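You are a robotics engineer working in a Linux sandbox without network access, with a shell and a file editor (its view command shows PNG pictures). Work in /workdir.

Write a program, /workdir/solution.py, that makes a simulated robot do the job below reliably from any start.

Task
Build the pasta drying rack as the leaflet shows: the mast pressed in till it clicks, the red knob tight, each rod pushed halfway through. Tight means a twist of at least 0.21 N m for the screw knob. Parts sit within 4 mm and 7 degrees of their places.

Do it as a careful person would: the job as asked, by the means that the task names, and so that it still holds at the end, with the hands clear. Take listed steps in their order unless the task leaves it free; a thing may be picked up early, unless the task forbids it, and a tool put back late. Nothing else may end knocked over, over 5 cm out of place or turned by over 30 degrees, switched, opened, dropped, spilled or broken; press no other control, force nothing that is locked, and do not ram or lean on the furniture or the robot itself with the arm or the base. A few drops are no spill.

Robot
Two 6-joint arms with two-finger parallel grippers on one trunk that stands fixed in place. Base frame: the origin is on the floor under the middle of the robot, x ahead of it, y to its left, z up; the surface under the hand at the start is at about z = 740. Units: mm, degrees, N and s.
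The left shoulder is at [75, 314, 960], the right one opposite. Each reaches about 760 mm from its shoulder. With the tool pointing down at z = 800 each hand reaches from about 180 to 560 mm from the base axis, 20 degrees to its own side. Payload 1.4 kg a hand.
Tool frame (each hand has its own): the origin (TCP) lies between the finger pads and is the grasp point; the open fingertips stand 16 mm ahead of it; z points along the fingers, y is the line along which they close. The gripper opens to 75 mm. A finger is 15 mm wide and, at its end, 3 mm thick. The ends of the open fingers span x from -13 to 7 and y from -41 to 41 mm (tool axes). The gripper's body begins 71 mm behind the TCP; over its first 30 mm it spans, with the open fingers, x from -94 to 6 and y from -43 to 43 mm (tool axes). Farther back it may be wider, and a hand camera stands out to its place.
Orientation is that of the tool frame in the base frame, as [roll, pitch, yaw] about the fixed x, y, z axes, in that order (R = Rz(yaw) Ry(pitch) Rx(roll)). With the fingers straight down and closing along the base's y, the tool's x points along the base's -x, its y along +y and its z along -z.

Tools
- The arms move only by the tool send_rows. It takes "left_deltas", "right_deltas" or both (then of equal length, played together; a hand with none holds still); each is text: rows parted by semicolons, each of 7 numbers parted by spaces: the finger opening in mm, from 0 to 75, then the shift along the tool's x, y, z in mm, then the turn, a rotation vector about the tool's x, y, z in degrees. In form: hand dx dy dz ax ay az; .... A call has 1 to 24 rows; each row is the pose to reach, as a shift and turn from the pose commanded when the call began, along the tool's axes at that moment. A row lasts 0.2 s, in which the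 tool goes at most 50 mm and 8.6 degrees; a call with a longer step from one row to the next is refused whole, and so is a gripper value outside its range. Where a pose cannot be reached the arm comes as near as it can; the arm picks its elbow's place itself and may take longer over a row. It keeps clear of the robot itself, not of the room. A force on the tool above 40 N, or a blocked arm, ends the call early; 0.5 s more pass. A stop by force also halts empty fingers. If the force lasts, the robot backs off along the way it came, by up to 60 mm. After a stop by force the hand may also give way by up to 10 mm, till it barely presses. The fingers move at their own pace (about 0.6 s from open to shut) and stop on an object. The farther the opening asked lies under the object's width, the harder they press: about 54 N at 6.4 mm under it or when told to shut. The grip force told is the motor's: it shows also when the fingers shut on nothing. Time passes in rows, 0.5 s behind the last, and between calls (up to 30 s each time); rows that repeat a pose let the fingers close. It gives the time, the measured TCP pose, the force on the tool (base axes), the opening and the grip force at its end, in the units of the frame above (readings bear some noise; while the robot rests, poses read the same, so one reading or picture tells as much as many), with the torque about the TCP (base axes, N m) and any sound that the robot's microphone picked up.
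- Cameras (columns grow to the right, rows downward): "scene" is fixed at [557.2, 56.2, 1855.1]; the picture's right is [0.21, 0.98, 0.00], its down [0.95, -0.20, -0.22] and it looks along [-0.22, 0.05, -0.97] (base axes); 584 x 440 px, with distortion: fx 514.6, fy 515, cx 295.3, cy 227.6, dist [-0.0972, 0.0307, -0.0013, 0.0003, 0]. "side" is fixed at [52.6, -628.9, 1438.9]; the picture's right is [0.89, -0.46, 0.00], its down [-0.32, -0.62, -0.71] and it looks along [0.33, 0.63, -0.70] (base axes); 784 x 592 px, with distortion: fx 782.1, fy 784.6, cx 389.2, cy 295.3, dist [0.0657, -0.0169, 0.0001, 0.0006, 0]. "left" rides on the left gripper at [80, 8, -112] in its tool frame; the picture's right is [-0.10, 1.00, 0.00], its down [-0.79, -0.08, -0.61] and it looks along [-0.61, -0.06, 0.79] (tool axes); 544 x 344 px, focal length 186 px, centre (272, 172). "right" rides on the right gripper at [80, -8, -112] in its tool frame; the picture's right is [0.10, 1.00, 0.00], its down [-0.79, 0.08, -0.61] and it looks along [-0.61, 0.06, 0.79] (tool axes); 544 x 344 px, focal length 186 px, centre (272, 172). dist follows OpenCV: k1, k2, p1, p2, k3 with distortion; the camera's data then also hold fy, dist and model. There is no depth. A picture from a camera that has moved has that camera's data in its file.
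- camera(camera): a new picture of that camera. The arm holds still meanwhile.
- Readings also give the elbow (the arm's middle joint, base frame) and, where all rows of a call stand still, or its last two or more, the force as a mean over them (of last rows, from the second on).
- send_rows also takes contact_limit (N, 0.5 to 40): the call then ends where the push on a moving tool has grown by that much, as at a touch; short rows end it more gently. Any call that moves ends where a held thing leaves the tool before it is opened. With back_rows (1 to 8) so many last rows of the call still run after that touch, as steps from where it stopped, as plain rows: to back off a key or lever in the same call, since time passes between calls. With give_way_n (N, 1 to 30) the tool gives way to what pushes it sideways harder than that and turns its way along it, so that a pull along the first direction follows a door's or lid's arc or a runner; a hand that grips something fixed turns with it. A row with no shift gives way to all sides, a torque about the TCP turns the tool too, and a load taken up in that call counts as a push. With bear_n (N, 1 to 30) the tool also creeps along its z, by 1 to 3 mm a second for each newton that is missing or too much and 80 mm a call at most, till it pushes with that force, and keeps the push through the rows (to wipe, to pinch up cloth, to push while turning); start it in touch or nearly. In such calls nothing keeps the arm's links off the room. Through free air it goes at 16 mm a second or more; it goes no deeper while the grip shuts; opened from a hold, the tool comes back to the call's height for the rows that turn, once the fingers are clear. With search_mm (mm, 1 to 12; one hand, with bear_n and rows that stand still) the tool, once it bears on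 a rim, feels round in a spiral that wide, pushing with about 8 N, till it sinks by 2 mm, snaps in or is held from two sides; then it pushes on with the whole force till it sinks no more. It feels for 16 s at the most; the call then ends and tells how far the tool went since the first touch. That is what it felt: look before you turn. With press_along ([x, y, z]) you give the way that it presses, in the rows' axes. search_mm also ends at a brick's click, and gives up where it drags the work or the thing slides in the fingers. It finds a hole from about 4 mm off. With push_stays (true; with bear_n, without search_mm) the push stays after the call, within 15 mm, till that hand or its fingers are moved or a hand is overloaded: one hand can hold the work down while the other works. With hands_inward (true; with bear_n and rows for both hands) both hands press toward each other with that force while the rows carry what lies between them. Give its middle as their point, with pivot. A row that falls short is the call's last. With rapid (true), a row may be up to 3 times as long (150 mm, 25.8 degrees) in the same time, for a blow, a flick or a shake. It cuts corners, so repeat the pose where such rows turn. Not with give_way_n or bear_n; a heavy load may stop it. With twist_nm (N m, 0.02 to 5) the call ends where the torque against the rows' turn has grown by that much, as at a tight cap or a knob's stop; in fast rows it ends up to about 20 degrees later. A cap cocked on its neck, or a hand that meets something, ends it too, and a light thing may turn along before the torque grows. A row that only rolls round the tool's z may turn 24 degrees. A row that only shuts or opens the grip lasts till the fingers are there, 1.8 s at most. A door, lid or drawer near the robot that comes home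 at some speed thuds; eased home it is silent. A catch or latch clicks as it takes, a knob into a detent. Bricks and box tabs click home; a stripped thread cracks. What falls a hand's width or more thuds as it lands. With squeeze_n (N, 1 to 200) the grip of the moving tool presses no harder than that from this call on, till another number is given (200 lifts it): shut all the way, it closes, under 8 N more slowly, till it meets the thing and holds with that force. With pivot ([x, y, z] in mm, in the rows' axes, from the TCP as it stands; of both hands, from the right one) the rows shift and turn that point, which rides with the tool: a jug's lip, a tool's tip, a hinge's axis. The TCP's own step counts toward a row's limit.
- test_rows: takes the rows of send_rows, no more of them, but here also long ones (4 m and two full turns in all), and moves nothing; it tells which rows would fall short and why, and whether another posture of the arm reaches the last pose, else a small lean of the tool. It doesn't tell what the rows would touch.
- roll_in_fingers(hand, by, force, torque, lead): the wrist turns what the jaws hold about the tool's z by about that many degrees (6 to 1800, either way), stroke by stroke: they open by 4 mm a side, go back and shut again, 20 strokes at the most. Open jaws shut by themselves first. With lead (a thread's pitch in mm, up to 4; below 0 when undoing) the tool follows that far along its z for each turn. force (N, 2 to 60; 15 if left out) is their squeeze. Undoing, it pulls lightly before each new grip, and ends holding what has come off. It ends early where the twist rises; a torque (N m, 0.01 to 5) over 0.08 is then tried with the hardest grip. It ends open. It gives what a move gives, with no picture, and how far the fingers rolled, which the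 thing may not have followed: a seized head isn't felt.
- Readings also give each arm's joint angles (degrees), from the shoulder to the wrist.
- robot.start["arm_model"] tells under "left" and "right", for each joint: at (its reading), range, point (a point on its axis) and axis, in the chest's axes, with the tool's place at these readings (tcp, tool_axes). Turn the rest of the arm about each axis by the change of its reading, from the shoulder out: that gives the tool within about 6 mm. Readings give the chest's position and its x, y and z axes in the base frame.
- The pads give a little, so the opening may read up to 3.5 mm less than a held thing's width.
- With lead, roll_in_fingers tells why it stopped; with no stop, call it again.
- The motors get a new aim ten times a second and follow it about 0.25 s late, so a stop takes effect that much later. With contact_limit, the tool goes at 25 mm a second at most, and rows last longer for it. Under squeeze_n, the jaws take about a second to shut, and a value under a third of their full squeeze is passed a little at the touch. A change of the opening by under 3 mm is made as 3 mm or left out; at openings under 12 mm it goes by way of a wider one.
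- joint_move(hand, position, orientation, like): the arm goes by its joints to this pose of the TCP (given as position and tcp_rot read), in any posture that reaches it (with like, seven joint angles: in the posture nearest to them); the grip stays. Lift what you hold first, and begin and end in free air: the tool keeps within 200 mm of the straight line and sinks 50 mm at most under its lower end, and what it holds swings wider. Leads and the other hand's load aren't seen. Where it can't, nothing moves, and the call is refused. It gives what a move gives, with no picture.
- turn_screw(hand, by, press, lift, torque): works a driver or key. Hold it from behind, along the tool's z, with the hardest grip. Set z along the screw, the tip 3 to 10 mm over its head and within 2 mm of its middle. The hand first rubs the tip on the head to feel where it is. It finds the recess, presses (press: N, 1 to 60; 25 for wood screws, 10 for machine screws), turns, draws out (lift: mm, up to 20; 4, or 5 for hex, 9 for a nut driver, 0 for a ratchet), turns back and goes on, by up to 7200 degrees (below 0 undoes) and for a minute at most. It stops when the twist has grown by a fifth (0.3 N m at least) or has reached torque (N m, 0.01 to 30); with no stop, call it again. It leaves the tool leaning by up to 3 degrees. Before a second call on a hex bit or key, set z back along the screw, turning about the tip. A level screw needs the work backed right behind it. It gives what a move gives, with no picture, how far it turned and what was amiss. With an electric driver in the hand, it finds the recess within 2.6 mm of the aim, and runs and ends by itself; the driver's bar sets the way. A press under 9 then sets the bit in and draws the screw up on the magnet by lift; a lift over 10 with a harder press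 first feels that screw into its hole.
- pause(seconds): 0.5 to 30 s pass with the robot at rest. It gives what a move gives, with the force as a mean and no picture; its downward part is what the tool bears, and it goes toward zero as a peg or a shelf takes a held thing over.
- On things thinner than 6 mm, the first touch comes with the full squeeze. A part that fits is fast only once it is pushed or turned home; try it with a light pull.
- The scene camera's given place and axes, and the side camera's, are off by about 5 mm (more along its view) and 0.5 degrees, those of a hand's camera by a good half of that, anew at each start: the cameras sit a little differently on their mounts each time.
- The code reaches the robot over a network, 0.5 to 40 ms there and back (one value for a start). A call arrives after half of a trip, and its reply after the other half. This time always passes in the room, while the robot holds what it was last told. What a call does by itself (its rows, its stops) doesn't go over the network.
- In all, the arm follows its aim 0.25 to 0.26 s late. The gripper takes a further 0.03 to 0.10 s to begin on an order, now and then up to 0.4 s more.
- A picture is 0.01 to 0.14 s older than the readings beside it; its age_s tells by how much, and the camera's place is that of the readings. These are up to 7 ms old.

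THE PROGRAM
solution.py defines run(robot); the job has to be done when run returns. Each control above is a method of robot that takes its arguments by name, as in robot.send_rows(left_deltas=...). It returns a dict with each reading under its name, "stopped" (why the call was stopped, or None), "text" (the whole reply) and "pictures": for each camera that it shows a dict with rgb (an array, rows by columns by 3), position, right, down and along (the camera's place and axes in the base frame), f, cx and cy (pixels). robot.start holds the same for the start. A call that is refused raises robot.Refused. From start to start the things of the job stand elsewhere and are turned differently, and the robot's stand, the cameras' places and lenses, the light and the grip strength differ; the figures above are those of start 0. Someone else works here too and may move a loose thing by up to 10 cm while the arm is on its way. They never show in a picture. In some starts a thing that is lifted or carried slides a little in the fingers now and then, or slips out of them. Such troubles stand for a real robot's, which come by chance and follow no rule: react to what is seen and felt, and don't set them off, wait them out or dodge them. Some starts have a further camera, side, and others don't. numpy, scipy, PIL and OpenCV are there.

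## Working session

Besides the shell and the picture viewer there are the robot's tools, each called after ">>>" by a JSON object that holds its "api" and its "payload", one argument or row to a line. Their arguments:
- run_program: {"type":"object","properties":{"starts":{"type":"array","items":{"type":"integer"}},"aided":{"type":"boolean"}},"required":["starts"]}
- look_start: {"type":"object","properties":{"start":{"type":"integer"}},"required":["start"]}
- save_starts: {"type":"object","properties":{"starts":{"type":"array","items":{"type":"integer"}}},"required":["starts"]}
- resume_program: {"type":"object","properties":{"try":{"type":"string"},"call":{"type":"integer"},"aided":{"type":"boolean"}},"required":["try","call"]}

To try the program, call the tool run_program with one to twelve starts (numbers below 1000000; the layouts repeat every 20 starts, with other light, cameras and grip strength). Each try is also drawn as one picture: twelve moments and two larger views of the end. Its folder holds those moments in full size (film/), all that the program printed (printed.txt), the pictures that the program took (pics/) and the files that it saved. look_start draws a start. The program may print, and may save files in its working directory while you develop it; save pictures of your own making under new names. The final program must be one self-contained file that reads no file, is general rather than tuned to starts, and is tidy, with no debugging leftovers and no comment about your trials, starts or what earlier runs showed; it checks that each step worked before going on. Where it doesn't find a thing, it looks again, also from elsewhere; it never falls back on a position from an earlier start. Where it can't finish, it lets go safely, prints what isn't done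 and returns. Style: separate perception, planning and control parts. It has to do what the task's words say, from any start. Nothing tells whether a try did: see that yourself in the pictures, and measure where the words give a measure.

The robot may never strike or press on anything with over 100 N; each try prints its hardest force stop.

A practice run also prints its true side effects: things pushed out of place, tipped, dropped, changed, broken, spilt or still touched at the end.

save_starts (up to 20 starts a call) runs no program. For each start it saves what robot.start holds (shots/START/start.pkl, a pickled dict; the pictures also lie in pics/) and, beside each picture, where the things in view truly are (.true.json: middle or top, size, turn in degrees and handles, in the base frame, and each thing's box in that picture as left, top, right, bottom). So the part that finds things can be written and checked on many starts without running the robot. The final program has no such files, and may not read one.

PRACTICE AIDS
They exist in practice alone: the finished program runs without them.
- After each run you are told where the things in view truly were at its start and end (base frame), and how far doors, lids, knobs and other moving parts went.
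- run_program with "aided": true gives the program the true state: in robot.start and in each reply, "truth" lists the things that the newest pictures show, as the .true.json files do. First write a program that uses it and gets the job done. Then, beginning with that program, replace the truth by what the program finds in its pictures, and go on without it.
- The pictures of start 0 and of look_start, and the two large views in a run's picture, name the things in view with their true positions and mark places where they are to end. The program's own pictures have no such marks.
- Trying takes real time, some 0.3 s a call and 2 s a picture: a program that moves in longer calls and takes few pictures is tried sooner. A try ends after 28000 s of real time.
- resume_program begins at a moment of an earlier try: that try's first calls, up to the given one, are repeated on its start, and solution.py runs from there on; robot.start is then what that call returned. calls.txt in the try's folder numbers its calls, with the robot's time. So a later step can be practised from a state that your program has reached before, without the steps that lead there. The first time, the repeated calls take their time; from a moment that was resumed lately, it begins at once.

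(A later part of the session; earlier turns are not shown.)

>>> {"api": "run_program", "payload": {
  "starts": [98,99,101,102,105,108,113,114,106,109,112,115]
}}

```text
start 98: the program ran to its end; ended at 1204 s after 832 calls; force stops 0; side effects: none; picture: runs/036_start98/film.png
truly, at the start (base frame, mm): marble foot middle [464.0, -103.0, 755.0], turned -2.0 degrees; short cross block middle [459.0, 103.0, 752.0], turned 171.0 degrees; drying rod middle [477.0, -357.0, 757.0], turned -91.0 degrees; drying rod middle [476.0, -393.0, 757.0], turned -91.0 degrees; square spacer middle [381.0, 137.0, 753.0], turned 177.0 degrees; medium cross block middle [320.0, 313.0, 752.0], turned 153.0 degrees; drying rod middle [475.0, -429.0, 757.0], turned -91.0 degrees; drying rod middle [475.0, -465.0, 757.0], turned -91.0 degrees; square spacer middle [507.0, 191.0, 753.0], turned 24.0 degrees; long cross block middle [287.0, 120.0, 752.0], turned -133.0 degrees; drying rod middle [474.0, -501.0, 757.0], turned -91.0 degrees; drying rod middle [473.0, -537.0, 757.0], turned -91.0 degrees; round collar middle [577.0, 211.0, 744.0], turned 13.0 degrees; rack mast middle [442.0, 6.0, 754.0], turned -92.0 degrees; screw knob middle [351.0, -248.0, 753.0], turned 147.0 degrees; rod rest middle [475.0, -447.0, 749.0], turned -91.0 degrees
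truly, at the end (base frame, mm): marble foot middle [355.0, -12.0, 755.0], turned -5.0 degrees; short cross block middle [355.0, -12.0, 932.0], turned 85.0 degrees; drying rod middle [358.0, 16.0, 931.0], turned -95.0 degrees; drying rod middle [363.0, 44.0, 1031.0], turned -98.0 degrees; square spacer middle [355.0, -12.0, 1007.0], turned 171.0 degrees; medium cross block middle [355.0, -12.0, 982.0], turned -7.0 degrees; drying rod middle [353.0, -40.0, 931.0], turned -95.0 degrees; drying rod middle [347.0, -67.0, 1031.0], turned -98.0 degrees; square spacer middle [355.0, -12.0, 957.0], turned -8.0 degrees; long cross block middle [355.0, -12.0, 1032.0], turned -98.0 degrees; drying rod middle [314.0, -6.0, 981.0], turned -7.0 degrees; drying rod middle [397.0, -17.0, 981.0], turned -7.0 degrees; round collar middle [355.0, -12.0, 1048.0], turned -59.0 degrees; rack mast middle [355.0, -12.0, 910.0], turned 175.0 degrees; screw knob middle [355.0, -12.0, 1066.0], turned 120.0 degrees
The knob holds against a twist of 0.41 N m.
The rack is built.

start 99: the program ran to its end; ended at 1148 s after 763 calls; force stops 0; side effects: none; picture: runs/036_start99/film.png
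truly, at the start (base frame, mm): marble foot middle [472.0, 31.0, 755.0], turned 170.0 degrees; short cross block middle [254.0, 328.0, 752.0], turned 92.0 degrees; drying rod middle [296.0, -191.0, 757.0], turned -60.0 degrees; drying rod middle [315.0, -222.0, 757.0], turned -60.0 degrees; square spacer middle [434.0, 468.0, 753.0], turned -141.0 degrees; medium cross block middle [351.0, 313.0, 752.0], turned -9.0 degrees; drying rod middle [333.0, -253.0, 757.0], turned -60.0 degrees; drying rod middle [351.0, -285.0, 757.0], turned -60.0 degrees; square spacer middle [349.0, 414.0, 753.0], turned -142.0 degrees; long cross block middle [331.0, 77.0, 752.0], turned -73.0 degrees; drying rod middle [369.0, -316.0, 757.0], turned -60.0 degrees; drying rod middle [387.0, -347.0, 757.0], turned -60.0 degrees; round collar middle [536.0, 352.0, 744.0], turned -123.0 degrees; rack mast middle [326.0, 192.0, 754.0], turned -93.0 degrees; screw knob middle [241.0, -64.0, 753.0], turned 41.0 degrees; rod rest middle [342.0, -269.0, 749.0], turned -60.0 degrees
truly, at the end (base frame, mm): marble foot middle [348.0, 20.0, 755.0], turned 178.0 degrees; short cross block middle [349.0, 21.0, 932.0], turned 88.0 degrees; drying rod middle [347.0, -36.0, 1031.0], turned -91.0 degrees; drying rod middle [390.0, 18.0, 981.0], turned 178.0 degrees; square spacer middle [349.0, 20.0, 957.0], turned 178.0 degrees; medium cross block middle [348.0, 20.0, 982.0], turned -2.0 degrees; drying rod middle [349.0, 76.0, 1031.0], turned 89.0 degrees; drying rod middle [349.0, 48.0, 931.0], turned -92.0 degrees; square spacer middle [349.0, 20.0, 1007.0], turned -92.0 degrees; long cross block middle [349.0, 20.0, 1032.0], turned -91.0 degrees; drying rod middle [306.0, 22.0, 981.0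], turned -2.0 degrees; drying rod middle [346.0, -7.0, 931.0], turned -92.0 degrees; round collar middle [349.0, 20.0, 1048.0], turned 148.0 degrees; rack mast middle [348.0, 20.0, 910.0], turned 178.0 degrees; screw knob middle [348.0, 20.0, 1066.0], turned -19.0 degrees; rod rest middle [341.0, -269.0, 749.0], turned -60.0 degrees
Setback at 'set the rack within reach': stopped in row 9 (right hand): the arm was blocked; the commanded pose is now the measured one
Setback at 'set the rack within reach': the rack has been moved
The knob holds against a twist of 0.33 N m.
The rack is built.

start 101: the program ran to its end; ended at 1869 s after 1120 calls; force stops 0; side effects: none; picture: runs/036_start101/film.png
truly, at the start (base frame, mm): marble foot middle [286.0, -90.0, 755.0], turned 95.0 degrees; short cross block middle [210.0, 246.0, 752.0], turned 88.0 degrees; drying rod middle [395.0, -290.0, 757.0], turned -120.0 degrees; drying rod middle [376.0, -321.0, 757.0], turned -120.0 degrees; square spacer middle [347.0, 409.0, 753.0], turned 72.0 degrees; medium cross block middle [551.0, 155.0, 752.0], turned 178.0 degrees; drying rod middle [358.0, -352.0, 757.0], turned -120.0 degrees; drying rod middle [340.0, -383.0, 757.0], turned -120.0 degrees; square spacer middle [273.0, 197.0, 753.0], turned -105.0 degrees; long cross block middle [406.0, 280.0, 752.0], turned 160.0 degrees; drying rod middle [322.0, -414.0, 757.0], turned -120.0 degrees; drying rod middle [303.0, -445.0, 757.0], turned -120.0 degrees; round collar middle [515.0, 365.0, 744.0], turned -130.0 degrees; rack mast middle [352.0, 54.0, 754.0], turned -84.0 degrees; screw knob middle [490.0, -34.0, 753.0], turned -119.0 degrees; rod rest middle [349.0, -367.0, 749.0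], turned -120.0 degrees
truly, at the end (base frame, mm): marble foot middle [330.0, 21.0, 755.0], turned 83.0 degrees; short cross block middle [330.0, 20.0, 932.0], turned 83.0 degrees; drying rod middle [328.0, -8.0, 931.0], turned -97.0 degrees; drying rod middle [335.0, 48.0, 931.0], turned -97.0 degrees; square spacer middle [330.0, 21.0, 957.0], turned -6.0 degrees; medium cross block middle [330.0, 21.0, 982.0], turned 174.0 degrees; drying rod middle [335.0, 77.0, 1031.0], turned 84.0 degrees; drying rod middle [325.0, -35.0, 1031.0], turned -96.0 degrees; square spacer middle [330.0, 21.0, 1007.0], turned -95.0 degrees; long cross block middle [330.0, 21.0, 1032.0], turned 84.0 degrees; drying rod middle [372.0, 16.0, 981.0], turned -6.0 degrees; drying rod middle [289.0, 25.0, 981.0], turned -6.0 degrees; round collar middle [330.0, 21.0, 1048.0], turned 153.0 degrees; rack mast middle [330.0, 21.0, 910.0], turned 173.0 degrees; screw knob middle [330.0, 21.0, 1066.0], turned -37.0 degrees; rod rest middle [349.0, -367.0, 749.0], turned -120.0 degrees
The knob holds against a twist of 0.33 N m.
Setback at 'push rod 2 through the medium block': no clear path
The rack is built.

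start 102: the program ran to its end; ended at 2759 s after 1679 calls; force stops 0; side effects: none; picture: runs/036_start102/film.png
truly, at the start (base frame, mm): marble foot middle [421.0, -57.0, 755.0], turned 72.0 degrees; short cross block middle [305.0, 349.0, 752.0], turned -69.0 degrees; drying rod middle [375.0, -229.0, 757.0], turned -88.0 degrees; drying rod middle [376.0, -265.0, 757.0], turned -88.0 degrees; square spacer middle [196.0, 295.0, 753.0], turned 179.0 degrees; medium cross block middle [510.0, 209.0, 752.0], turned -163.0 degrees; drying rod middle [377.0, -301.0, 757.0], turned -88.0 degrees; drying rod middle [378.0, -337.0, 757.0], turned -88.0 degrees; square spacer middle [490.0, 376.0, 753.0], turned -131.0 degrees; long cross block middle [335.0, 180.0, 752.0], turned -145.0 degrees; drying rod middle [379.0, -373.0, 757.0], turned -88.0 degrees; drying rod middle [381.0, -409.0, 757.0], turned -88.0 degrees; round collar middle [334.0, 456.0, 744.0], turned 146.0 degrees; rack mast middle [386.0, 86.0, 754.0], turned -92.0 degrees; screw knob middle [284.0, -158.0, 753.0], turned -51.0 degrees; rod rest middle [378.0, -319.0, 749.0], turned -88.0 degrees
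truly, at the end (base frame, mm): marble foot middle [355.0, 27.0, 755.0], turned 84.0 degrees; short cross block middle [355.0, 27.0, 932.0], turned -96.0 degrees; drying rod middle [360.0, 55.0, 931.0], turned -96.0 degrees; drying rod middle [363.0, 82.0, 1031.0], turned 80.0 degrees; square spacer middle [355.0, 27.0, 1007.0], turned 81.0 degrees; medium cross block middle [355.0, 27.0, 982.0], turned 173.0 degrees; drying rod middle [345.0, -28.0, 1031.0], turned -100.0 degrees; drying rod middle [352.0, -1.0, 931.0], turned -96.0 degrees; square spacer middle [355.0, 27.0, 957.0], turned 173.0 degrees; long cross block middle [355.0, 27.0, 1032.0], turned 80.0 degrees; drying rod middle [397.0, 21.0, 981.0], turned -7.0 degrees; drying rod middle [313.0, 30.0, 981.0], turned -7.0 degrees; round collar middle [355.0, 27.0, 1048.0], turned -15.0 degrees; rack mast middle [355.0, 27.0, 910.0], turned 174.0 degrees; screw knob middle [355.0, 27.0, 1066.0], turned -116.0 degrees; rod rest middle [378.0, -320.0, 749.0], turned -88.0 degrees
Setback at 'set the knob on': the knob sits badly in the fingers
The knob holds against a twist of 0.30 N m.
The rack is built.

start 105: the program ran to its end; ended at 3591 s after 2053 calls; force stops 0; side effects: none; picture: runs/036_start105/film.png
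truly, at the start (base frame, mm): marble foot middle [499.0, -106.0, 755.0], turned -26.0 degrees; short cross block middle [662.0, -10.0, 752.0], turned 20.0 degrees; drying rod middle [526.0, -310.0, 757.0], turned -111.0 degrees; drying rod middle [513.0, -344.0, 757.0], turned -111.0 degrees; square spacer middle [746.0, 84.0, 753.0], turned 55.0 degrees; medium cross block middle [598.0, 425.0, 752.0], turned 1.0 degrees; drying rod middle [500.0, -377.0, 757.0], turned -111.0 degrees; drying rod middle [487.0, -411.0, 757.0], turned -111.0 degrees; square spacer middle [502.0, 300.0, 753.0], turned -173.0 degrees; long cross block middle [558.0, 220.0, 752.0], turned 91.0 degrees; drying rod middle [474.0, -444.0, 757.0], turned -111.0 degrees; drying rod middle [461.0, -478.0, 757.0], turned -111.0 degrees; round collar middle [626.0, 167.0, 744.0], turned -166.0 degrees; rack mast middle [542.0, 78.0, 754.0], turned -91.0 degrees; screw knob middle [695.0, -159.0, 753.0], turned 162.0 degrees; rod rest middle [493.0, -394.0, 749.0], turned -111.0 degrees
truly, at the end (base frame, mm): marble foot middle [379.0, 91.0, 755.0], turned -21.0 degrees; short cross block middle [378.0, 91.0, 932.0], turned -111.0 degrees; drying rod middle [340.0, 105.0, 981.0], turned -21.0 degrees; drying rod middle [418.0, 75.0, 981.0], turned -21.0 degrees; square spacer middle [379.0, 91.0, 1007.0], turned 157.0 degrees; medium cross block middle [379.0, 91.0, 982.0], turned -21.0 degrees; drying rod middle [401.0, 142.0, 1031.0], turned -114.0 degrees; drying rod middle [356.0, 39.0, 1031.0], turned -113.0 degrees; square spacer middle [379.0, 91.0, 957.0], turned 159.0 degrees; long cross block middle [379.0, 91.0, 1032.0], turned 66.0 degrees; drying rod middle [368.0,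 65.0, 931.0], turned -111.0 degrees; drying rod middle [389.0, 116.0, 931.0], turned -111.0 degrees; round collar middle [379.0, 91.0, 1048.0], turned 126.0 degrees; rack mast middle [379.0, 91.0, 910.0], turned -112.0 degrees; screw knob middle [379.0, 91.0, 1066.0], turned -143.0 degrees; rod rest middle [493.0, -394.0, 749.0], turned -111.0 degrees
Setback at 'put the short block on': stopped in row 6 (left hand): the held thing left the tool; the commanded pose is now the measured one
Setback at 'tighten the knob': the knob doesn't hold
The knob holds against a twist of 0.36 N m.
Setback at 'push rod 1 through the long block': no clear path to fold the arm
Setback at 'push rod 1 through the long block': no clear path to fold the arm
The rack is built.

start 108: the program ran to its end; ended at 1282 s after 953 calls; force stops 0; side effects: none; picture: runs/036_start108/film.png
truly, at the start (base frame, mm): marble foot middle [447.0, 33.0, 755.0], turned 106.0 degrees; short cross block middle [540.0, 393.0, 752.0], turned -50.0 degrees; drying rod middle [372.0, -104.0, 757.0], turned -80.0 degrees; drying rod middle [379.0, -139.0, 757.0], turned -80.0 degrees; square spacer middle [197.0, 327.0, 753.0], turned -23.0 degrees; medium cross block middle [419.0, 325.0, 752.0], turned 14.0 degrees; drying rod middle [385.0, -174.0, 757.0], turned -80.0 degrees; drying rod middle [392.0, -210.0, 757.0], turned -80.0 degrees; square spacer middle [622.0, 208.0, 753.0], turned 93.0 degrees; long cross block middle [271.0, 299.0, 752.0], turned -99.0 degrees; drying rod middle [399.0, -245.0, 757.0], turned -80.0 degrees; drying rod middle [405.0, -281.0, 757.0], turned -80.0 degrees; round collar middle [347.0, 460.0, 744.0], turned -110.0 degrees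; rack mast middle [354.0, 162.0, 754.0], turned -94.0 degrees; screw knob middle [278.0, -10.0, 753.0], turned 138.0 degrees; rod rest middle [389.0, -192.0, 749.0], turned -80.0 degrees
truly, at the end (base frame, mm): marble foot middle [371.0, 52.0, 755.0], turned 90.0 degrees; short cross block middle [371.0, 51.0, 932.0], turned -90.0 degrees; drying rod middle [371.0, 79.0, 931.0], turned 90.0 degrees; drying rod middle [413.0, 51.0, 981.0], turned 179.0 degrees; square spacer middle [371.0, 51.0, 1007.0], turned 179.0 degrees; medium cross block middle [371.0, 52.0, 982.0], turned -1.0 degrees; drying rod middle [368.0, -4.0, 1031.0], turned -92.0 degrees; drying rod middle [373.0, 108.0, 1031.0], turned -92.0 degrees; square spacer middle [371.0, 52.0, 957.0], turned 0.0 degrees; long cross block middle [371.0, 52.0, 1032.0], turned 88.0 degrees; drying rod middle [372.0, 24.0, 931.0], turned -90.0 degrees; drying rod middle [329.0, 52.0, 981.0], turned -1.0 degrees; round collar middle [371.0, 52.0, 1048.0], turned -145.0 degrees; rack mast middle [371.0, 52.0, 910.0], turned -89.0 degrees; screw knob middle [371.0, 52.0, 1066.0], turned -144.0 degrees; rod rest middle [388.0, -193.0, 749.0], turned -79.0 degrees
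The knob holds against a twist of 0.41 N m.
Setback at 'push rod 1 through the long block': the rod doesn't go in
The rack is built.

start 113: the program ran to its end; ended at 1338 s after 975 calls; force stops 0; side effects: none; picture: runs/036_start113/film.png
truly, at the start (base frame, mm): marble foot middle [375.0, -97.0, 755.0], turned -5.0 degrees; short cross block middle [388.0, 128.0, 752.0], turned -77.0 degrees; drying rod middle [337.0, -303.0, 757.0], turned -62.0 degrees; drying rod middle [354.0, -335.0, 757.0], turned -62.0 degrees; square spacer middle [336.0, 279.0, 753.0], turned -144.0 degrees; medium cross block middle [223.0, 156.0, 752.0], turned 67.0 degrees; drying rod middle [370.0, -366.0, 757.0], turned -62.0 degrees; drying rod middle [387.0, -398.0, 757.0], turned -62.0 degrees; square spacer middle [573.0, 219.0, 753.0], turned -144.0 degrees; long cross block middle [320.0, 390.0, 752.0], turned -77.0 degrees; drying rod middle [404.0, -430.0, 757.0], turned -62.0 degrees; drying rod middle [421.0, -462.0, 757.0], turned -62.0 degrees; round collar middle [471.0, 138.0, 744.0], turned -22.0 degrees; rack mast middle [394.0, 19.0, 754.0], turned -88.0 degrees; screw knob middle [245.0, -177.0, 753.0], turned 21.0 degrees; rod rest middle [379.0, -382.0, 749.0], turned -62.0 degrees
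truly, at the end (base frame, mm): marble foot middle [330.0, -19.0, 755.0], turned -5.0 degrees; short cross block middle [331.0, -19.0, 932.0], turned -95.0 degrees; drying rod middle [333.0, 9.0, 931.0], turned -95.0 degrees; drying rod middle [288.0, -15.0, 981.0], turned -7.0 degrees; square spacer middle [330.0, -19.0, 1007.0], turned -97.0 degrees; medium cross block middle [330.0, -19.0, 982.0], turned -7.0 degrees; drying rod middle [322.0, -74.0, 1031.0], turned -98.0 degrees; drying rod middle [340.0, 37.0, 1031.0], turned 82.0 degrees; square spacer middle [331.0, -19.0, 957.0], turned 174.0 degrees; long cross block middle [330.0, -19.0, 1032.0], turned 82.0 degrees; drying rod middle [372.0, -24.0, 981.0], turned -7.0 degrees; drying rod middle [327.0, -47.0, 931.0], turned -95.0 degrees; round collar middle [330.0, -19.0, 1048.0], turned -8.0 degrees; rack mast middle [330.0, -19.0, 910.0], turned 175.0 degrees; screw knob middle [330.0, -19.0, 1066.0], turned -57.0 degrees; rod rest middle [379.0, -382.0, 749.0], turned -62.0 degrees
The knob holds against a twist of 0.33 N m.
Setback at 'push rod 1 through the short block': the rod doesn't go in
The rack is built.

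start 114: the program ran to its end; ended at 1159 s after 790 calls; force stops 0; side effects: none; picture: runs/036_start114/film.png
truly, at the start (base frame, mm): marble foot middle [364.0, 63.0, 755.0], turned 10.0 degrees; short cross block middle [383.0, 373.0, 752.0], turned -130.0 degrees; drying rod middle [341.0, -126.0, 757.0], turned -71.0 degrees; drying rod middle [353.0, -160.0, 757.0], turned -71.0 degrees; square spacer middle [411.0, 243.0, 753.0], turned -54.0 degrees; medium cross block middle [524.0, 392.0, 752.0], turned 158.0 degrees; drying rod middle [365.0, -194.0, 757.0], turned -71.0 degrees; drying rod middle [377.0, -228.0, 757.0], turned -71.0 degrees; square spacer middle [221.0, 413.0, 753.0], turned 86.0 degrees; long cross block middle [275.0, 303.0, 752.0], turned -101.0 degrees; drying rod middle [388.0, -262.0, 757.0], turned -71.0 degrees; drying rod middle [400.0, -296.0, 757.0], turned -71.0 degrees; round collar middle [289.0, 575.0, 744.0], turned 171.0 degrees; rack mast middle [329.0, 186.0, 754.0], turned -92.0 degrees; screw knob middle [194.0, -6.0, 753.0], turned -100.0 degrees; rod rest middle [371.0, -211.0, 749.0], turned -71.0 degrees
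truly, at the end (base frame, mm): marble foot middle [361.0, 60.0, 755.0], turned -4.0 degrees; short cross block middle [361.0, 60.0, 932.0], turned 87.0 degrees; drying rod middle [361.0, 88.0, 931.0], turned -93.0 degrees; drying rod middle [360.0, 32.0, 931.0], turned -93.0 degrees; square spacer middle [361.0, 60.0, 957.0], turned -93.0 degrees; medium cross block middle [362.0, 60.0, 982.0], turned 177.0 degrees; drying rod middle [357.0, 4.0, 1031.0], turned -93.0 degrees; drying rod middle [364.0, 116.0, 1031.0], turned 87.0 degrees; square spacer middle [361.0, 60.0, 1007.0], turned 87.0 degrees; long cross block middle [361.0, 60.0, 1032.0], turned 87.0 degrees; drying rod middle [403.0, 59.0, 981.0], turned -3.0 degrees; drying rod middle [320.0, 62.0, 981.0], turned -3.0 degrees; round collar middle [362.0, 60.0, 1048.0], turned 21.0 degrees; rack mast middle [361.0, 60.0, 910.0], turned 177.0 degrees; screw knob middle [361.0, 60.0, 1066.0], turned -112.0 degrees; rod rest middle [371.0, -211.0, 749.0], turned -71.0 degrees
The knob holds against a twist of 0.35 N m.
The rack is built.

start 106: the program ran to its end; ended at 2123 s after 1431 calls; force stops 0; side effects: none; picture: runs/036_start106/film.png
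truly, at the start (base frame, mm): marble foot middle [583.0, -31.0, 755.0], turned 2.0 degrees; short cross block middle [454.0, -120.0, 752.0], turned -115.0 degrees; drying rod middle [522.0, -267.0, 757.0], turned -70.0 degrees; drying rod middle [534.0, -301.0, 757.0], turned -70.0 degrees; square spacer middle [342.0, 282.0, 753.0], turned 167.0 degrees; medium cross block middle [542.0, 242.0, 752.0], turned 7.0 degrees; drying rod middle [546.0, -335.0, 757.0], turned -70.0 degrees; drying rod middle [559.0, -368.0, 757.0], turned -70.0 degrees; square spacer middle [463.0, 386.0, 753.0], turned 53.0 degrees; long cross block middle [576.0, 415.0, 752.0], turned -167.0 degrees; drying rod middle [571.0, -402.0, 757.0], turned -70.0 degrees; drying rod middle [584.0, -436.0, 757.0], turned -70.0 degrees; round collar middle [625.0, 153.0, 744.0], turned -14.0 degrees; rack mast middle [500.0, 92.0, 754.0], turned -91.0 degrees; screw knob middle [417.0, -19.0, 753.0], turned -175.0 degrees; rod rest middle [553.0, -352.0, 749.0], turned -70.0 degrees
truly, at the end (base frame, mm): marble foot middle [378.0, 57.0, 755.0], turned 2.0 degrees; short cross block middle [378.0, 57.0, 932.0], turned -88.0 degrees; drying rod middle [380.0, 29.0, 931.0], turned -88.0 degrees; drying rod middle [336.0, 56.0, 981.0], turned 1.0 degrees; square spacer middle [378.0, 57.0, 1007.0], turned 90.0 degrees; medium cross block middle [378.0, 57.0, 982.0], turned 1.0 degrees; drying rod middle [377.0, 1.0, 1031.0], turned -91.0 degrees; drying rod middle [377.0, 85.0, 931.0], turned -88.0 degrees; square spacer middle [378.0, 57.0, 957.0], turned 2.0 degrees; long cross block middle [378.0, 57.0, 1032.0], turned 89.0 degrees; drying rod middle [420.0, 57.0, 981.0], turned 1.0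 degrees; drying rod middle [379.0, 113.0, 1031.0], turned -91.0 degrees; round collar middle [378.0, 57.0, 1048.0], turned -61.0 degrees; rack mast middle [378.0, 57.0, 910.0], turned -179.0 degrees; screw knob middle [378.0, 57.0, 1066.0], turned -151.0 degrees
The knob holds against a twist of 0.39 N m.
The rack is built.

start 109: the program ran to its end; ended at 955 s after 770 calls; force stops 0; side effects: none; picture: runs/036_start109/film.png
truly, at the start (base frame, mm): marble foot middle [488.0, -90.0, 755.0], turned 10.0 degrees; short cross block middle [593.0, 419.0, 752.0], turned -139.0 degrees; drying rod middle [547.0, -261.0, 757.0], turned -92.0 degrees; drying rod middle [545.0, -297.0, 757.0], turned -92.0 degrees; square spacer middle [730.0, 254.0, 753.0], turned 57.0 degrees; medium cross block middle [467.0, 216.0, 752.0], turned 10.0 degrees; drying rod middle [544.0, -333.0, 757.0], turned -92.0 degrees; drying rod middle [543.0, -369.0, 757.0], turned -92.0 degrees; square spacer middle [605.0, 165.0, 753.0], turned 135.0 degrees; long cross block middle [391.0, 352.0, 752.0], turned -80.0 degrees; drying rod middle [541.0, -405.0, 757.0], turned -92.0 degrees; drying rod middle [540.0, -441.0, 757.0], turned -92.0 degrees; round collar middle [350.0, -43.0, 744.0], turned -126.0 degrees; rack mast middle [514.0, 102.0, 754.0], turned -90.0 degrees; screw knob middle [532.0, 51.0, 753.0], turned -3.0 degrees; rod rest middle [543.0, -351.0, 749.0], turned -92.0 degrees
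truly, at the end (base frame, mm): marble foot middle [421.0, 85.0, 755.0], turned 16.0 degrees; short cross block middle [421.0, 84.0, 932.0], turned 105.0 degrees; drying rod middle [547.0, -261.0, 757.0], turned -92.0 degrees; drying rod middle [545.0, -297.0, 757.0], turned -92.0 degrees; square spacer middle [421.0, 84.0, 957.0], turned 15.0 degrees; medium cross block middle [421.0, 84.0, 982.0], turned 15.0 degrees; drying rod middle [544.0, -333.0, 757.0], turned -92.0 degrees; drying rod middle [543.0, -369.0, 757.0], turned -92.0 degrees; square spacer middle [422.0, 85.0, 1007.0], turned 106.0 degrees; long cross block middle [421.0, 84.0, 1032.0], turned -75.0 degrees; drying rod middle [541.0, -405.0, 757.0], turned -92.0 degrees; drying rod middle [540.0, -441.0, 757.0], turned -92.0 degrees; round collar middle [422.0, 85.0, 1049.0], turned -144.0 degrees; rack mast middle [421.0, 85.0, 910.0], turned -75.0 degrees; screw knob middle [489.0, 303.0, 755.0], turned 98.0 degrees
Setback at 'set the rack within reach': stopped in row 5 (left hand): the held thing left the tool; the commanded pose is now the measured one
Setback at 'set the knob on': the knob sits badly in the fingers
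Setback at 'set the knob on': the knob sits badly in the fingers
Setback at 'set the knob on': the knob sits badly in the fingers
Setback at 'set the knob on': the knob has been moved
Setback at 'set the knob on': the knob doesn't go in
Setback at 'set the knob on': the knob doesn't go in
Setback at 'set the knob on': the knob sits badly in the fingers
Setback at 'set the knob on': the knob sits badly in the fingers
Not done: set the knob on; tighten the knob; push rod 1 through the short block; push rod 2 through the short block; push rod 1 through the medium block; push rod 2 through the medium block; push rod 1 through the long block; push rod 2 through the long block; see that the rods are halfway through

start 112: the program ran to its end; ended at 4361 s after 2488 calls; force stops 0; side effects: none; picture: runs/036_start112/film.png
truly, at the start (base frame, mm): marble foot middle [531.0, -51.0, 755.0], turned 174.0 degrees; short cross block middle [689.0, 61.0, 752.0], turned 3.0 degrees; drying rod middle [517.0, -171.0, 757.0], turned -91.0 degrees; drying rod middle [516.0, -207.0, 757.0], turned -91.0 degrees; square spacer middle [552.0, 251.0, 753.0], turned 72.0 degrees; medium cross block middle [545.0, 90.0, 752.0], turned -169.0 degrees; drying rod middle [516.0, -243.0, 757.0], turned -91.0 degrees; drying rod middle [515.0, -279.0, 757.0], turned -91.0 degrees; square spacer middle [444.0, 288.0, 753.0], turned 80.0 degrees; long cross block middle [491.0, 496.0, 752.0], turned 160.0 degrees; drying rod middle [515.0, -315.0, 757.0], turned -91.0 degrees; drying rod middle [514.0, -351.0, 757.0], turned -91.0 degrees; round collar middle [545.0, 388.0, 744.0], turned 21.0 degrees; rack mast middle [547.0, 182.0, 754.0], turned -83.0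 degrees; screw knob middle [405.0, -47.0, 753.0], turned 84.0 degrees; rod rest middle [516.0, -261.0, 749.0], turned -91.0 degrees
truly, at the end (base frame, mm): marble foot middle [389.0, 83.0, 755.0], turned 166.0 degrees; short cross block middle [389.0, 82.0, 932.0], turned -104.0 degrees; drying rod middle [348.0, 92.0, 981.0], turned -14.0 degrees; drying rod middle [430.0, 72.0, 981.0], turned -14.0 degrees; square spacer middle [389.0, 83.0, 1007.0], turned -17.0 degrees; medium cross block middle [389.0, 82.0, 982.0], turned 166.0 degrees; drying rod middle [373.0, 29.0, 1031.0], turned -108.0 degrees; drying rod middle [406.0, 136.0, 1031.0], turned -108.0 degrees; square spacer middle [389.0, 82.0, 957.0], turned -15.0 degrees; long cross block middle [389.0, 83.0, 1032.0], turned 72.0 degrees; drying rod middle [395.0, 109.0, 931.0], turned -104.0 degrees; drying rod middle [383.0, 55.0, 931.0], turned -104.0 degrees; round collar middle [389.0, 83.0, 1048.0], turned -119.0 degrees; rack mast middle [389.0, 83.0, 910.0], turned 166.0 degrees; screw knob middle [389.0, 83.0, 1066.0], turned -41.0 degrees; rod rest middle [516.0, -261.0, 749.0], turned -91.0 degrees
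Setback at 'tighten the knob': the knob doesn't hold
The knob holds against a twist of 0.38 N m.
Setback at 'push rod 1 through the long block': no clear path to fold the arm
Setback at 'push rod 1 through the long block': no clear path to fold the arm
The rack is built.

start 115: the program ran to its end; ended at 882 s after 464 calls; force stops 0; side effects: none; picture: runs/036_start115/film.png
truly, at the start (base frame, mm): marble foot middle [539.0, -101.0, 755.0], turned 48.0 degrees; short cross block middle [507.0, 374.0, 752.0], turned -82.0 degrees; drying rod middle [487.0, -269.0, 757.0], turned -78.0 degrees; drying rod middle [494.0, -304.0, 757.0], turned -78.0 degrees; square spacer middle [288.0, 207.0, 753.0], turned -61.0 degrees; medium cross block middle [533.0, 253.0, 752.0], turned 34.0 degrees; drying rod middle [501.0, -339.0, 757.0], turned -78.0 degrees; drying rod middle [509.0, -374.0, 757.0], turned -78.0 degrees; square spacer middle [399.0, 312.0, 753.0], turned -142.0 degrees; long cross block middle [385.0, 158.0, 752.0], turned 55.0 degrees; drying rod middle [516.0, -410.0, 757.0], turned -78.0 degrees; drying rod middle [523.0, -445.0, 757.0], turned -78.0 degrees; round collar middle [559.0, 112.0, 744.0], turned 56.0 degrees; rack mast middle [435.0, 44.0, 754.0], turned -94.0 degrees; screw knob middle [397.0, -164.0, 753.0], turned -3.0 degrees; rod rest middle [505.0, -357.0, 749.0], turned -78.0 degrees
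truly, at the end (base frame, mm): marble foot middle [510.0, -218.0, 755.0], turned 119.0 degrees; short cross block middle [507.0, 374.0, 752.0], turned -82.0 degrees; drying rod middle [493.0, -318.0, 757.0], turned -82.0 degrees; drying rod middle [501.0, -332.0, 757.0], turned -82.0 degrees; square spacer middle [288.0, 207.0, 753.0], turned -61.0 degrees; medium cross block middle [533.0, 253.0, 752.0], turned 34.0 degrees; drying rod middle [506.0, -367.0, 757.0], turned -82.0 degrees; drying rod middle [511.0, -403.0, 757.0], turned -83.0 degrees; square spacer middle [399.0, 312.0, 753.0], turned -142.0 degrees; long cross block middle [385.0, 158.0, 752.0], turned 55.0 degrees; drying rod middle [517.0, -438.0, 757.0], turned -82.0 degrees; drying rod middle [521.0, -474.0, 757.0], turned -82.0 degrees; round collar middle [559.0, 112.0, 744.0], turned 56.0 degrees; rack mast middle [344.0, -439.0, 754.0], turned -159.0 degrees; screw knob middle [390.0, -171.0, 753.0], turned -11.0 degrees
Setback at 'press the mast in': the mast doesn't click
Setback at 'press the mast in': the rack has been moved
Setback at 'press the mast in': the foot can't be found
Setback at 'press the mast in': the foot can't be found
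Setback at 'press the mast in': the foot can't be found
Setback at 'press the mast in': the foot can't be found
Setback at 'press the mast in': the foot can't be found
Setback at 'press the mast in': the foot can't be found
Not done: press the mast in; set the rack within reach; put the short block on; put the spacer on; put the medium block on; put the spacer on; put the long block on; put the collar on; set the knob on; tighten the knob; push rod 1 through the short block; push rod 2 through the short block; push rod 1 through the medium block; push rod 2 through the medium block; push rod 1 through the long block; push rod 2 through the long block; see that the rods are halfway through
```

```bash
cd /workdir; ls runs/036_start115 runs/036_start115/film; ls runs/036_start115/pics | wc -l; ls runs/036_start109/pics | wc -l; head -c 1500 runs/036_start115/calls.txt
```

```text
runs/036_start115:
calls.txt
film
film.png
pics
printed.txt
solution.py

runs/036_start115/film:
00_0s.png
01_35s.png
02_85s.png
03_122s.png
04_200s.png
05_266s.png
06_401s.png
07_516s.png
08_599s.png
09_691s.png
10_813s.png
11_882s.png
388
478
1 3.6 s send_rows
2 7.0 s send_rows
3 7.0 s camera
4 13.7 s send_rows
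5 13.8 s camera
6 17.2 s send_rows
7 17.2 s camera
8 20.7 s send_rows
9 20.7 s camera
10 24.4 s send_rows
11 28.0 s send_rows
12 28.0 s camera
13 31.3 s send_rows
14 31.3 s camera
15 34.6 s send_rows
16 34.7 s camera
17 38.3 s send_rows
18 41.1 s send_rows
19 46.2 s send_rows
20 46.2 s camera
21 47.8 s send_rows
22 49.6 s send_rows
23 50.3 s send_rows
24 51.1 s send_rows
25 51.8 s send_rows
26 53.5 s send_rows
27 55.2 s send_rows
28 55.2 s camera
29 60.7 s send_rows
30 60.8 s camera
31 62.6 s send_rows
32 63.3 s send_rows
33 64.7 s send_rows
34 65.4 s send_rows
35 66.6 s send_rows
36 68.3 s send_rows
37 68.3 s camera
38 71.3 s send_rows
39 71.3 s camera
40 72.8 s send_rows
41 74.3 s send_rows
42 75.2 s send_rows
43 76.3 s send_rows
44 78.0 s send_rows
45 78.1 s camera
46 81.6 s send_rows
47 84.5 s send_rows
48 88.6 s send_rows
49 91.9 s send_rows
50 91.9 s camera
51 92.0 s camera
52 94.1 s send_rows
53 94.8 s send_rows
54 94.8 s camera
55 94.9 s camera
56 96.3 s send_rows
57 97.0 s send_rows
58 97.0 s camera
59 97.1 s camera
60 99.0 s send_rows
61 100.5 s send_rows
62 101.8 s send_rows
63 103.2 s send_rows
64 103.2 s camera
65 103.2 s camera
66 105.4 s send_rows
67 106.7 s send_rows
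68 107.6 s joint_move
69 108.8 s send_rows
70 109.7 s joint_move
71 110.6 s send_rows
72 111.4 s joint_move
73 112.5 s send_rows
74 113.4 s joint_move
75 114.3 s send_rows
76 115.2 s joint_move
77 116.3 s send_rows
78 117.1 s jo
```

View /workdir/runs/036_start115/film.png

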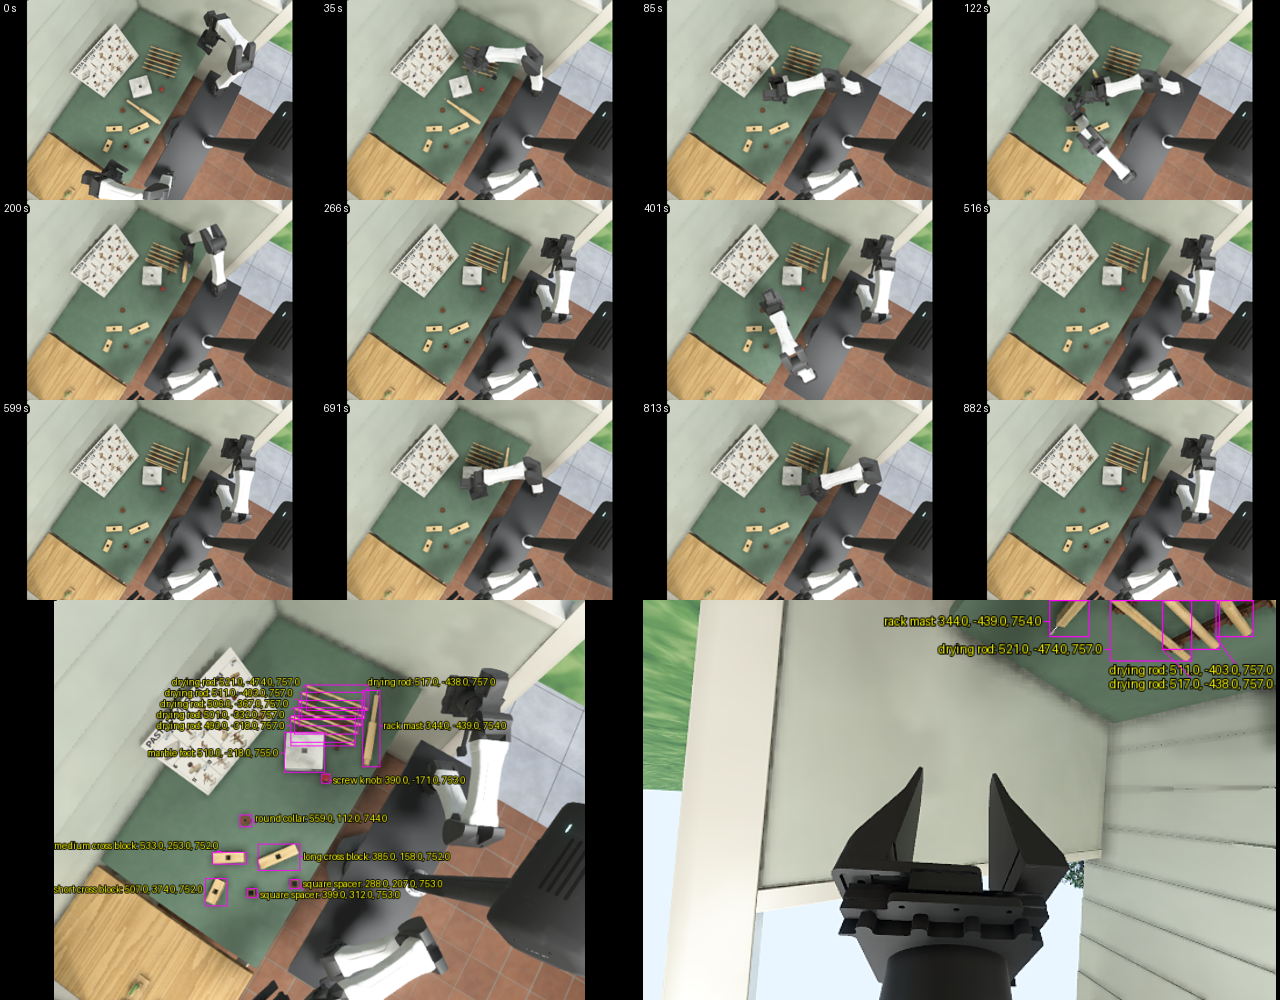

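View /workdir/runs/036_start109/film.png

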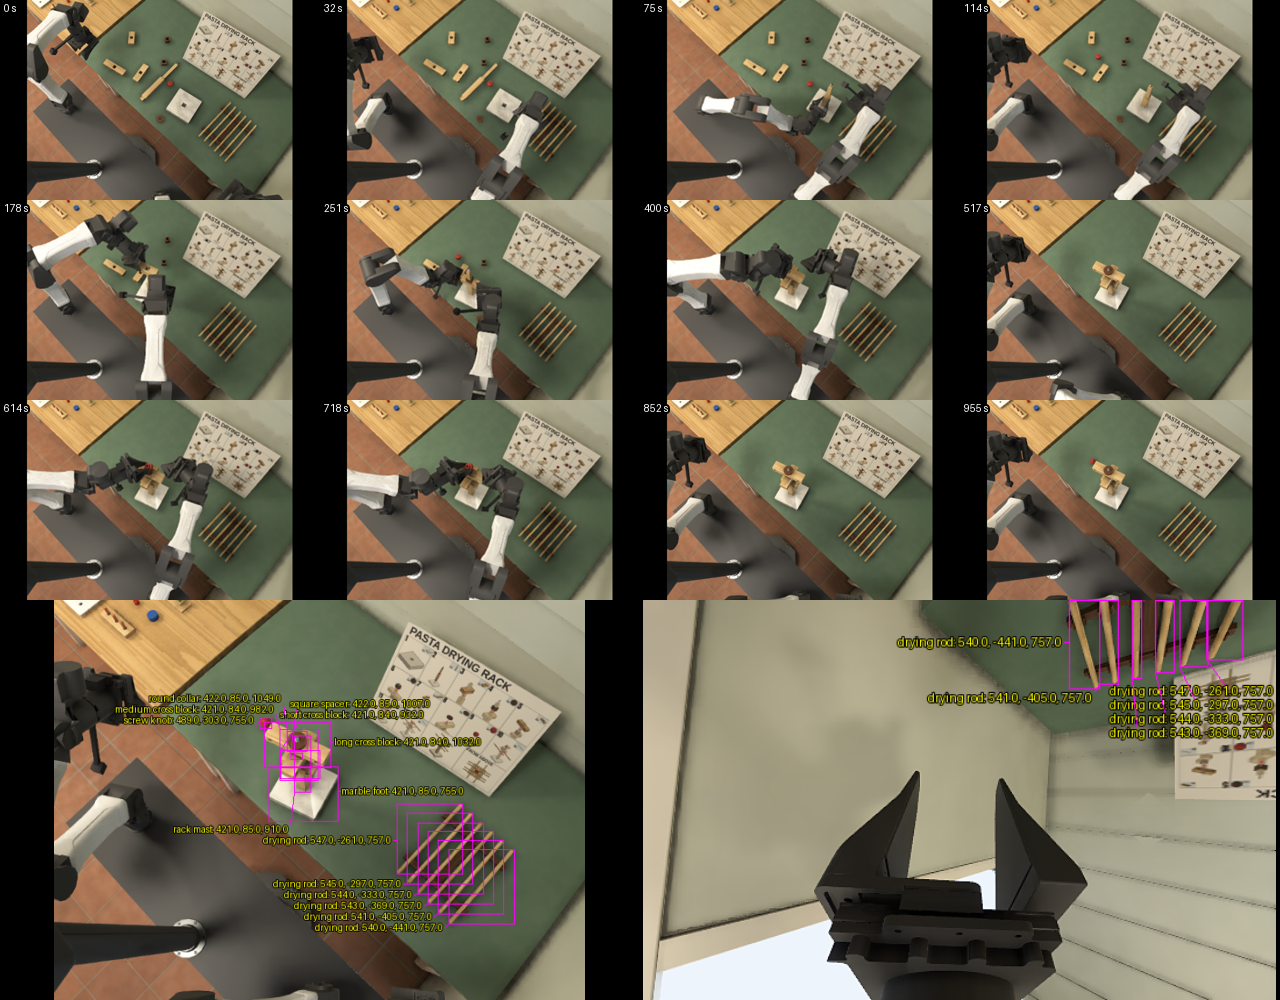

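```bash
cd /workdir; cat mont.py | head -30; sed -n 60,135p runs/036_start115/calls.txt | tr '\n' ';'; ls runs/036_start115/pics | grep png | sed -n 1,60p | tr '\n' ' '
```

```text
import cv2,numpy as np,sys
out=sys.argv[1]; n=int(sys.argv[2]); sc=float(sys.argv[3]); fs=sys.argv[4:]
ims=[]
for f in fs:
    im=cv2.imread(f); im=cv2.resize(im,None,fx=sc,fy=sc,interpolation=cv2.INTER_CUBIC if sc>1 else cv2.INTER_AREA); cv2.putText(im,f.split('/')[-1][:-4],(5,16),0,0.55,(0,255,255),1); ims.append(im)
H=max(i.shape[0] for i in ims); W=max(i.shape[1] for i in ims)
ims=[cv2.copyMakeBorder(i,0,H-i.shape[0],0,W-i.shape[1],0) for i in ims]
while len(ims)%n: ims.append(ims[0]*0)
cv2.imwrite(out,np.vstack([np.hstack(ims[i:i+n]) for i in range(0,len(ims),n)]))
60 99.0 s send_rows;61 100.5 s send_rows;62 101.8 s send_rows;63 103.2 s send_rows;64 103.2 s camera;65 103.2 s camera;66 105.4 s send_rows;67 106.7 s send_rows;68 107.6 s joint_move;69 108.8 s send_rows;70 109.7 s joint_move;71 110.6 s send_rows;72 111.4 s joint_move;73 112.5 s send_rows;74 113.4 s joint_move;75 114.3 s send_rows;76 115.2 s joint_move;77 116.3 s send_rows;78 117.1 s joint_move;79 117.9 s send_rows;80 120.4 s send_rows;81 121.2 s send_rows;82 122.1 s send_rows;83 123.8 s send_rows;84 128.9 s send_rows;85 133.2 s send_rows;86 136.5 s send_rows;87 136.6 s camera;88 136.6 s camera;89 137.7 s camera;90 137.7 s camera;91 139.2 s send_rows;92 143.4 s send_rows;93 147.5 s send_rows;94 151.4 s send_rows;95 152.2 s send_rows;96 153.1 s send_rows;97 154.9 s send_rows;98 160.0 s send_rows;99 165.2 s send_rows;100 165.2 s camera;101 170.3 s send_rows;102 170.4 s camera;103 173.5 s send_rows;104 173.5 s camera;105 176.8 s send_rows;106 176.9 s camera;107 181.0 s send_rows;108 181.1 s camera;109 185.0 s send_rows;110 185.0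 s camera;111 188.1 s send_rows;112 188.1 s camera;113 193.2 s send_rows;114 197.1 s send_rows;115 197.1 s camera;116 199.9 s send_rows;117 201.2 s send_rows;118 202.0 s send_rows;119 203.1 s send_rows;120 204.9 s send_rows;121 204.9 s camera;122 208.5 s send_rows;123 208.6 s camera;124 214.8 s send_rows;125 214.9 s camera;126 218.4 s send_rows;127 218.5 s camera;128 221.9 s send_rows;129 221.9 s camera;130 226.2 s send_rows;131 226.2 s camera;132 230.2 s send_rows;133 230.2 s camera;134 233.5 s send_rows;135 233.6 s camera;000_left.png 000_right.png 000_scene.png 000_side.png 004_scene.png 007_left.png 009_left.png 012_left.png 016_right.png 018_right.png 021_right.png 027_right.png 036_right.png 039_right.png 047_right.png 049_right.png 057_right.png 064_right.png 065_left.png 068_right.png 069_left.png 073_right.png 074_left.png 080_right.png 081_left.png 114_right.png 115_left.png 116_right.png 117_left.png 129_scene.png 131_left.png 133_left.png 136_left.png 138_left.png 140_left.png 143_left.png 146_right.png 153_right.png 155_scene.png 157_left.png 159_left.png 162_left.png 164_left.png 166_left.png 168_left.png 172_right.png 174_right.png 177_right.png 179_right.png 181_right.png 183_right.png 186_scene.png 188_left.png 190_left.png 192_left.png 195_left.png 197_left.png 199_left.png 203_right.png 205_right.png 
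```

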